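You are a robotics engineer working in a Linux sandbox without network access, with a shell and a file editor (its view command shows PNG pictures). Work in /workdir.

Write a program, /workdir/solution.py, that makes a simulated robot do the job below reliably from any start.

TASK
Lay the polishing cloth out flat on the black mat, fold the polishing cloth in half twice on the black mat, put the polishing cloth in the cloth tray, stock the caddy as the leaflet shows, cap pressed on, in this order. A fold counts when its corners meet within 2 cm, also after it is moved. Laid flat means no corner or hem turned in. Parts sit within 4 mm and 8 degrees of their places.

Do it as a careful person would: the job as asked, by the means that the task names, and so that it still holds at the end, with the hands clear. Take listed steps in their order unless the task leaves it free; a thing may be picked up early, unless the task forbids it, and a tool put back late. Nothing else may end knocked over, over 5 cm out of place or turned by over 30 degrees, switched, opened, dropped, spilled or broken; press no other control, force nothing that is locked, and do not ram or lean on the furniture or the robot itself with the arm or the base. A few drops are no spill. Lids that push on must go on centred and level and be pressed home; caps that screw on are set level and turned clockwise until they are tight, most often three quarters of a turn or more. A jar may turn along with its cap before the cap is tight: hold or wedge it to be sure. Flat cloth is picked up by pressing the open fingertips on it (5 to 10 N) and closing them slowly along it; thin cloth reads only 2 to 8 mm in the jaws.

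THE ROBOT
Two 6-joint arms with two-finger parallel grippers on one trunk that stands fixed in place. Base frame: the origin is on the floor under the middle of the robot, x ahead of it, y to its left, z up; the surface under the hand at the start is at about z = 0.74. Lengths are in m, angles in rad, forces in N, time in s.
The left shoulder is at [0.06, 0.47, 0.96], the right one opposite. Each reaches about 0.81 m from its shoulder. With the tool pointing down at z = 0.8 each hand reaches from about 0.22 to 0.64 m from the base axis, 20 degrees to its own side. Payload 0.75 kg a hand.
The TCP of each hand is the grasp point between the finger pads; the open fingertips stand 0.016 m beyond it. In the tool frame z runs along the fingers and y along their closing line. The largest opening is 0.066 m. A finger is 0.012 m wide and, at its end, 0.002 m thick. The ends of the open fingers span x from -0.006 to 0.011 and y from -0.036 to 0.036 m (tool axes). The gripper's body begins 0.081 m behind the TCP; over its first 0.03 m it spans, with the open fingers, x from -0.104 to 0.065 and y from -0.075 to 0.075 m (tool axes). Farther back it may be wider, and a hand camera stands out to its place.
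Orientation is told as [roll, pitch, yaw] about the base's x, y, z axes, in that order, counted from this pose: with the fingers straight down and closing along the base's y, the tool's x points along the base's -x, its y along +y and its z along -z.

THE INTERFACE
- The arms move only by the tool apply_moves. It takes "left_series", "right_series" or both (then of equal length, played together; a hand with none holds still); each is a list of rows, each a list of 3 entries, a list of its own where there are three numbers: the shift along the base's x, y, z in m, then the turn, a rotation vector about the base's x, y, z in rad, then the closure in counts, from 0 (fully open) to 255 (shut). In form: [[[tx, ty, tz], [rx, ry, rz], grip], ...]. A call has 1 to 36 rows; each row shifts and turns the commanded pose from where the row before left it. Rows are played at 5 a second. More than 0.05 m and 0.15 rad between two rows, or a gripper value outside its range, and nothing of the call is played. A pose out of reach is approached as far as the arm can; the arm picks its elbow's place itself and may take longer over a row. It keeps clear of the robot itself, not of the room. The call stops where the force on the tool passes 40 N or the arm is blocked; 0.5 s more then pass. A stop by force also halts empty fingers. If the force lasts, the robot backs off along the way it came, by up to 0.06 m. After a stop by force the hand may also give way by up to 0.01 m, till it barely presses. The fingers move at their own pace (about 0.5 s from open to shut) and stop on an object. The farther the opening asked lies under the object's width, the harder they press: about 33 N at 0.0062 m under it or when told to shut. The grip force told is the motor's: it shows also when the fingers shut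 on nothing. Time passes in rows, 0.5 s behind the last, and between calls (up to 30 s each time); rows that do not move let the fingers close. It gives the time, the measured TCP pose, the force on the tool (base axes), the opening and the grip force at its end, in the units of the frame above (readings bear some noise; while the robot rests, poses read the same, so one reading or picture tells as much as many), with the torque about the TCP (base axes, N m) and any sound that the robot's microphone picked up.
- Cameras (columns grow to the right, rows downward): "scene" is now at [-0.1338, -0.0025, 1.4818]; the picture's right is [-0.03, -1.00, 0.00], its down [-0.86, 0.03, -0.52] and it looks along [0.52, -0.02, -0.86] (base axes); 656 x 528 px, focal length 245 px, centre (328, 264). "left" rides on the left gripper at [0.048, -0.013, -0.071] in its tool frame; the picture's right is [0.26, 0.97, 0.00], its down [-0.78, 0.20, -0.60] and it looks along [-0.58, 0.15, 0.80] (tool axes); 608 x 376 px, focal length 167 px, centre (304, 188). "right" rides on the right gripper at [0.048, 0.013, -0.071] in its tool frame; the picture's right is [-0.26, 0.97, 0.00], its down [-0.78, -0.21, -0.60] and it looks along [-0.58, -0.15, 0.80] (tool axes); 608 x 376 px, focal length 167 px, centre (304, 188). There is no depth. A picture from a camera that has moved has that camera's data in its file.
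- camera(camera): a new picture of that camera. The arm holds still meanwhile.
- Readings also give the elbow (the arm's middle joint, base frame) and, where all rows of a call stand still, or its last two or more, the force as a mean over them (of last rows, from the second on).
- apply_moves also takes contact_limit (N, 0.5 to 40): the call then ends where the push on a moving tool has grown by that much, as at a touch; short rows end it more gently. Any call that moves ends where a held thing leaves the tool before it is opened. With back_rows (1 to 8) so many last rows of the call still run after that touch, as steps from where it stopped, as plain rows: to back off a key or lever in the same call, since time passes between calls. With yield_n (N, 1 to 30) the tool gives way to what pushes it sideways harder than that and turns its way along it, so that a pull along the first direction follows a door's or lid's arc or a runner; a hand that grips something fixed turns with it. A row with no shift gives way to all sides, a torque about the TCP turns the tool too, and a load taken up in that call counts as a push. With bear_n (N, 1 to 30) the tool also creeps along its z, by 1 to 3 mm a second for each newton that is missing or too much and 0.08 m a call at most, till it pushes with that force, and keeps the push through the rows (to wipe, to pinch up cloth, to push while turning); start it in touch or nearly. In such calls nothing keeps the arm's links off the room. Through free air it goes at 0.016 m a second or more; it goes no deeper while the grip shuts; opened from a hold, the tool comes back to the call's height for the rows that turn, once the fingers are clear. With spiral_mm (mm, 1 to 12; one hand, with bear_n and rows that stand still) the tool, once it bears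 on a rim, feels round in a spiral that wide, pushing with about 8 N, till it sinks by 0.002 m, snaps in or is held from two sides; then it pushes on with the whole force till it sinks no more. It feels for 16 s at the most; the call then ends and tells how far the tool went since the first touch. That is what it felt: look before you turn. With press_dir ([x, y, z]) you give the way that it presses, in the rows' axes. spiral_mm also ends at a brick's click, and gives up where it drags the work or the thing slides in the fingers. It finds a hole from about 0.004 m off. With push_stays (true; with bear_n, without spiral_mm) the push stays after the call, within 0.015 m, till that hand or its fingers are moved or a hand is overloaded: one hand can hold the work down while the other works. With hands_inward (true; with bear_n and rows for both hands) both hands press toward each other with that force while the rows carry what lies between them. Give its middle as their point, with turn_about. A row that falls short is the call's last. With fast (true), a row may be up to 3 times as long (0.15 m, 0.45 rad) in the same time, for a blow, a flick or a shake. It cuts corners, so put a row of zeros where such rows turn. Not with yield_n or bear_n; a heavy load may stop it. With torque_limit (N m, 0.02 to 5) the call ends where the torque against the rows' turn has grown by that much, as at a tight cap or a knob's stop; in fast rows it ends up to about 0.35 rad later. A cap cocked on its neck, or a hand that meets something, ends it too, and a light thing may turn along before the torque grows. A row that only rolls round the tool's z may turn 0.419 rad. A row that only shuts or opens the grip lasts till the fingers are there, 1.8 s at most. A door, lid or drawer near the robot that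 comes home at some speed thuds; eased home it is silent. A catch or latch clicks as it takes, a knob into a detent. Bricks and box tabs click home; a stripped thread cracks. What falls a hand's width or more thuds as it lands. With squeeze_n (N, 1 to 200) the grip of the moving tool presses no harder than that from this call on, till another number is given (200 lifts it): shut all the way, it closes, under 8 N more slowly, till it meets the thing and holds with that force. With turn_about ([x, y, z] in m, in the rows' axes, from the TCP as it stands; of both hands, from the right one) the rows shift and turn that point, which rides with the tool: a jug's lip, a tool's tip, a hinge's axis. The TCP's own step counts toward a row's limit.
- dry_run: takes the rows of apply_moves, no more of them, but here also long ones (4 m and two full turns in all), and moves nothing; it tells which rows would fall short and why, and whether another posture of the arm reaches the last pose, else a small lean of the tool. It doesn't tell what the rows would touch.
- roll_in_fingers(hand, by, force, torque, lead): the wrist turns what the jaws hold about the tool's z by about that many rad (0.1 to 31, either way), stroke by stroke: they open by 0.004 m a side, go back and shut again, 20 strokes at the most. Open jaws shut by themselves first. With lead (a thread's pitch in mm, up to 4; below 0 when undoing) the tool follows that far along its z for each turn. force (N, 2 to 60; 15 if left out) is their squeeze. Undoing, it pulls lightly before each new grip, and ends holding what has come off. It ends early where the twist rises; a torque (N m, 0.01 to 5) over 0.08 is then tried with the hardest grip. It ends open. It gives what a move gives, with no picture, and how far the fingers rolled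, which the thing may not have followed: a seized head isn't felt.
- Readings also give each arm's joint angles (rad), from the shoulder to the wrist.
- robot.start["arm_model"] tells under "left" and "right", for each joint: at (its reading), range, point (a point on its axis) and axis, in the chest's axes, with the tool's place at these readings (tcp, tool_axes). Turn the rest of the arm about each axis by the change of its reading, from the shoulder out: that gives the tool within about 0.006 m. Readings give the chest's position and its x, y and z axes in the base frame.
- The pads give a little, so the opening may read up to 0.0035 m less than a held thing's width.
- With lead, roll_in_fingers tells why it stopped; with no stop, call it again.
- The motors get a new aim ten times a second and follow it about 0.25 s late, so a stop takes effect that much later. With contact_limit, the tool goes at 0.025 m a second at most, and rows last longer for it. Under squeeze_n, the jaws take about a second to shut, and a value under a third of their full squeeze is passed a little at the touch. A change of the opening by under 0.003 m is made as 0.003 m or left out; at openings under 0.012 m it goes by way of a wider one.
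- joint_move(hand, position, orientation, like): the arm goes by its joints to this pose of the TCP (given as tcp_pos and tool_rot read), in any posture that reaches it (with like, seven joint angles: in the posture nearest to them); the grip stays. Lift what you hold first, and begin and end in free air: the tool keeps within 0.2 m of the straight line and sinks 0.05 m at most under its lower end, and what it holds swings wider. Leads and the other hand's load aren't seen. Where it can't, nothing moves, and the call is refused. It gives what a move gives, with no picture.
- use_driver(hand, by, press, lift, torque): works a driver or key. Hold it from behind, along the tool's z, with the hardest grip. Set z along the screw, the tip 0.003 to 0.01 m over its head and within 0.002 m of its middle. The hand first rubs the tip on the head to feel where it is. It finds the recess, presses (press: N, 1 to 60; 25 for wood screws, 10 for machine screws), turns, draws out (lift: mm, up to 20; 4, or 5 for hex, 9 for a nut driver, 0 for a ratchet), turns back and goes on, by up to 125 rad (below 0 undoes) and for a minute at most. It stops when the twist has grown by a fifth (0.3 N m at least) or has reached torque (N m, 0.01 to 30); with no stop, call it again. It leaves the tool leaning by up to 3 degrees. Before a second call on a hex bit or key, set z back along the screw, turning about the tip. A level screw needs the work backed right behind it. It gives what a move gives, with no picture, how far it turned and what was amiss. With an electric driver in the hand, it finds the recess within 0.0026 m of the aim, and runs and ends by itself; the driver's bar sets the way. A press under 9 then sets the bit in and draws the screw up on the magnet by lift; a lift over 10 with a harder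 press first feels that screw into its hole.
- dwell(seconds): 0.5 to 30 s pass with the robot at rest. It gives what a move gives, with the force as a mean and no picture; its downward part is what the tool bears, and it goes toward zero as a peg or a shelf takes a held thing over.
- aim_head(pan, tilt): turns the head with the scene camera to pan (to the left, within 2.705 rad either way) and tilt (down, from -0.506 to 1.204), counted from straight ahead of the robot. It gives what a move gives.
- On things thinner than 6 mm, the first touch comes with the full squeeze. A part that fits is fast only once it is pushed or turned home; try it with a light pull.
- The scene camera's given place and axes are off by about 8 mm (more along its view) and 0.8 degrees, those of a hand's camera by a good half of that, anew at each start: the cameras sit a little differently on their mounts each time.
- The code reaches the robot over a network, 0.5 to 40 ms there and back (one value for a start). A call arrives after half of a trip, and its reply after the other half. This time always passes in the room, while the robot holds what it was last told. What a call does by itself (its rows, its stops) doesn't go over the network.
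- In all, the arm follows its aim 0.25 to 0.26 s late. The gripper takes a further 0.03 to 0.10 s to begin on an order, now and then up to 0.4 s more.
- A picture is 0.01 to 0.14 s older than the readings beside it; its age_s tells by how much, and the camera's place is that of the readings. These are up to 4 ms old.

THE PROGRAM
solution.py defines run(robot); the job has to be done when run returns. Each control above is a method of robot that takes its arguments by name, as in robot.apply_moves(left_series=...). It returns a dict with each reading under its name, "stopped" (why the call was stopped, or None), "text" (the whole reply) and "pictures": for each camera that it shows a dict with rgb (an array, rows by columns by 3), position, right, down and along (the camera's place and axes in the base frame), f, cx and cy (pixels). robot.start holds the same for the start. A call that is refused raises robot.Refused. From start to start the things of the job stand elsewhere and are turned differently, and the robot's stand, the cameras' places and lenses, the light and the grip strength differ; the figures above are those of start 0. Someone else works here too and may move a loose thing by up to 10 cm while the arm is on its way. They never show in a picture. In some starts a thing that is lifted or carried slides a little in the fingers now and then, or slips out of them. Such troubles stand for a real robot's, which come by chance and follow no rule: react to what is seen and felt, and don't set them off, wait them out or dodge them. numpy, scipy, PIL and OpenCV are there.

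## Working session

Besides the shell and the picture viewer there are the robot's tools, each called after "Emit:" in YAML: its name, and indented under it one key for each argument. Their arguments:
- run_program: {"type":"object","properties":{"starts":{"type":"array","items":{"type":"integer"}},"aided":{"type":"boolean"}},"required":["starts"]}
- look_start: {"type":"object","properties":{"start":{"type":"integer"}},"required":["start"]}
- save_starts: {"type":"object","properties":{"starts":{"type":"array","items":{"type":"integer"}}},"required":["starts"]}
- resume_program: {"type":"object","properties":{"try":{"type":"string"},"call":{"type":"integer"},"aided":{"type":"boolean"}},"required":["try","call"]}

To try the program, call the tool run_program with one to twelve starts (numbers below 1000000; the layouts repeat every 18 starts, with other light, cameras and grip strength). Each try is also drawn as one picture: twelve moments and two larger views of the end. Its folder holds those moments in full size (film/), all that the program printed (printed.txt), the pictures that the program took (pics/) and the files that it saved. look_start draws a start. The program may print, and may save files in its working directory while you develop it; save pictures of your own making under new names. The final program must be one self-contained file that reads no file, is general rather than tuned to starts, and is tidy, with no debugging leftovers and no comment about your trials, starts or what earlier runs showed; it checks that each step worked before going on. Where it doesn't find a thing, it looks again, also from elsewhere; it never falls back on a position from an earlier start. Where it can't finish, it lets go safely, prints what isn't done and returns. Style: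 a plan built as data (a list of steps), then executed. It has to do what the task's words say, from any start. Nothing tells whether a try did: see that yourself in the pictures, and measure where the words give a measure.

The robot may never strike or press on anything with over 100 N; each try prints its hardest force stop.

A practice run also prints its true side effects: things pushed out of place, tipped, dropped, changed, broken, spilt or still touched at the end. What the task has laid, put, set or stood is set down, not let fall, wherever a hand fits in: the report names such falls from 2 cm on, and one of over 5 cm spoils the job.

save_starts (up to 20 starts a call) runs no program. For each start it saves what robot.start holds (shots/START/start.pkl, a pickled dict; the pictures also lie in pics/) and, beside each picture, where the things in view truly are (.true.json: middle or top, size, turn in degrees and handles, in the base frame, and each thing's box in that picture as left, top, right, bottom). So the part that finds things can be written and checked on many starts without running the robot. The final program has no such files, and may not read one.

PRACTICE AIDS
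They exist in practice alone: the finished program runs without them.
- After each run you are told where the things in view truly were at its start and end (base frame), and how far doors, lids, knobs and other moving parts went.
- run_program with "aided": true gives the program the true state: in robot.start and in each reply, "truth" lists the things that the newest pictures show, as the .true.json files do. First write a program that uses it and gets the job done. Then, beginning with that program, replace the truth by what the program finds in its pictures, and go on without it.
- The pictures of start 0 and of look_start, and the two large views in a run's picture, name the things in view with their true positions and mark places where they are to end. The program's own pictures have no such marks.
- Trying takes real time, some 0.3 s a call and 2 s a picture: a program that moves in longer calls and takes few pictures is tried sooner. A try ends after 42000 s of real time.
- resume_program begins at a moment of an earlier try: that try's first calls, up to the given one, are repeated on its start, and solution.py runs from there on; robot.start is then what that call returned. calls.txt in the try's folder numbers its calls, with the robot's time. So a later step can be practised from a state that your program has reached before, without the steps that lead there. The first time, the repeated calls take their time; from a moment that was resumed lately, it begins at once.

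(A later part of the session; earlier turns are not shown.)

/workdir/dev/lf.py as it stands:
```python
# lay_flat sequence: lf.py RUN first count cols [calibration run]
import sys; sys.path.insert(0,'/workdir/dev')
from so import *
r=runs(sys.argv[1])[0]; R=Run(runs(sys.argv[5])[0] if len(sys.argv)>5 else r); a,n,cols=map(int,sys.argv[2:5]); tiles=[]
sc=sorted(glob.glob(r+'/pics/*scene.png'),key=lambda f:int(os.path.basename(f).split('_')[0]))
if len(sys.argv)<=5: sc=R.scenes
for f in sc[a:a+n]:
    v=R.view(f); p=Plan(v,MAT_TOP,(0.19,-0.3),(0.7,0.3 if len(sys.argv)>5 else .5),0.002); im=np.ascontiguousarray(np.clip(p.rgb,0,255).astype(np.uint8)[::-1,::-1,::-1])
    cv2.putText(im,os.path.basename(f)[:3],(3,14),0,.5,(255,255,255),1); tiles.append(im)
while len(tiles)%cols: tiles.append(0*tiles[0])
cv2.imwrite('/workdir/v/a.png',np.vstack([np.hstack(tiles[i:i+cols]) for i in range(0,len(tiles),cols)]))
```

Emit:
resume_program:
  try: "129_start491"
  call: 302
  aided: true

```text
start 491: the program ran to its end; ended at 660 s after 85 calls; force stops 0; side effects: none; picture: runs/141_start491/film.png
truly, at the start (base frame, m): polishing cloth middle [0.409, 0.319, 0.741], its own corners [[0.254, 0.477, 0.741], [0.251, 0.175, 0.741], [0.555, 0.167, 0.742], [0.558, 0.467, 0.741]], 100% lying open; black mat top [0.455, -0.05, 0.742], turned -90.0 degrees; cloth tray top [0.38, -0.397, 0.744], turned -94.0 degrees; cleaning caddy middle [0.594, 0.324, 0.756], turned 98.0 degrees; dropper bottle middle [0.705, -0.269, 0.78], turned 14.0 degrees; dust blower middle [0.714, -0.375, 0.797], turned 174.0 degrees; swab tube middle [0.567, -0.531, 0.78], turned 108.0 degrees; dropper cap middle [0.612, -0.306, 0.75], turned 33.0 degrees; cloth tray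 middle [0.38, -0.397, 0.752], turned -94.0 degrees
truly, at the end (base frame, m): polishing cloth middle [0.427, -0.047, 0.743], its own corners [[0.273, 0.105, 0.743], [0.275, -0.192, 0.743], [0.575, -0.194, 0.743], [0.57, 0.1, 0.744]], 100% lying open; black mat top [0.455, -0.05, 0.742], turned -90.0 degrees; cloth tray top [0.38, -0.397, 0.744], turned -94.0 degrees; cleaning caddy middle [0.594, 0.324, 0.756], turned 98.0 degrees; dropper bottle middle [0.705, -0.269, 0.78], turned 14.0 degrees; dust blower middle [0.714, -0.375, 0.797], turned 174.0 degrees; swab tube middle [0.567, -0.531, 0.78], turned 108.0 degrees; dropper cap middle [0.612, -0.306, 0.75], turned 33.0 degrees; cloth tray middle [0.38, -0.397, 0.752], turned -94.0 degrees
r293/294 | r301/291 | r301/301 | flat5
```

```bash
cd /workdir; python3 dev/lf.py '139_*467' 2 6 6 '129_*467'; cp v/a.png v/b.png;  python3 dev/lf.py '140_*491' 2 6 6 '129_*491'; cp v/a.png v/c.png; python3 dev/lf.py '141_*491' 2 12 6 '129_*491'; python3 -c "
import cv2,numpy as np
cv2.imwrite('v/a.png',np.vstack([cv2.imread('v/%s.png'%k) for k in 'bca']))"
```

```text
(no output)
```

View /workdir/v/a.png

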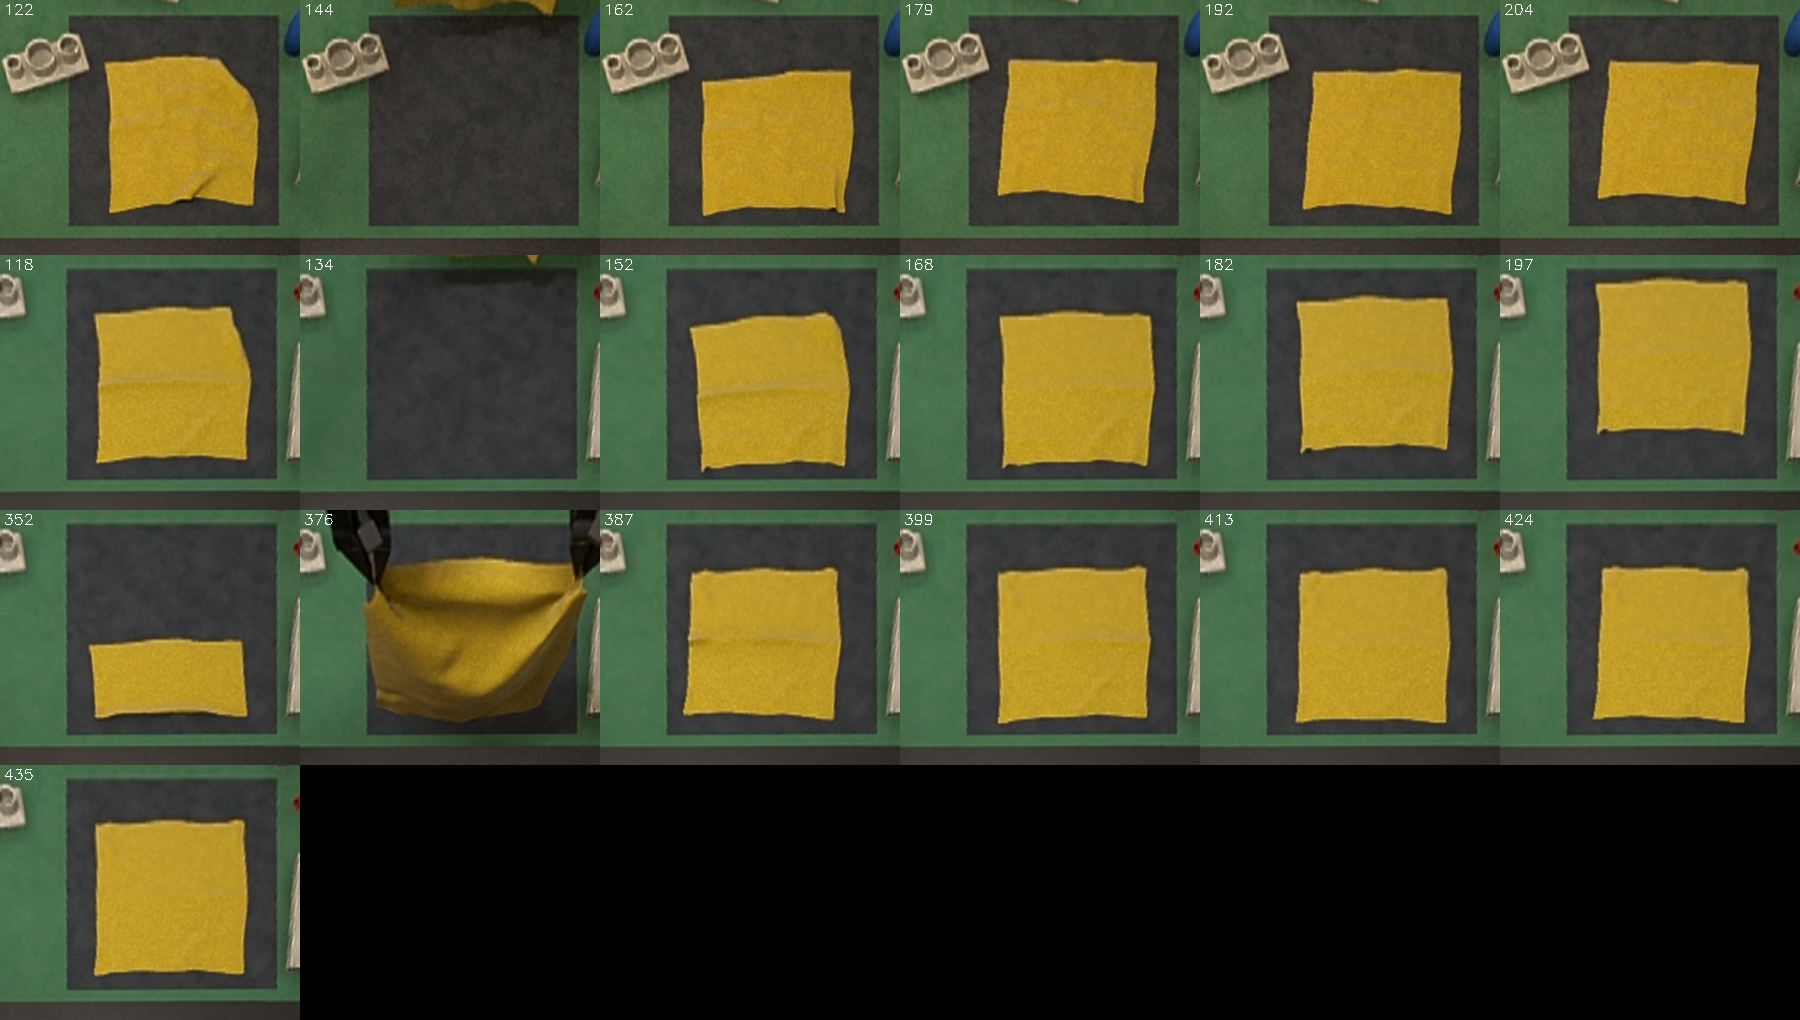

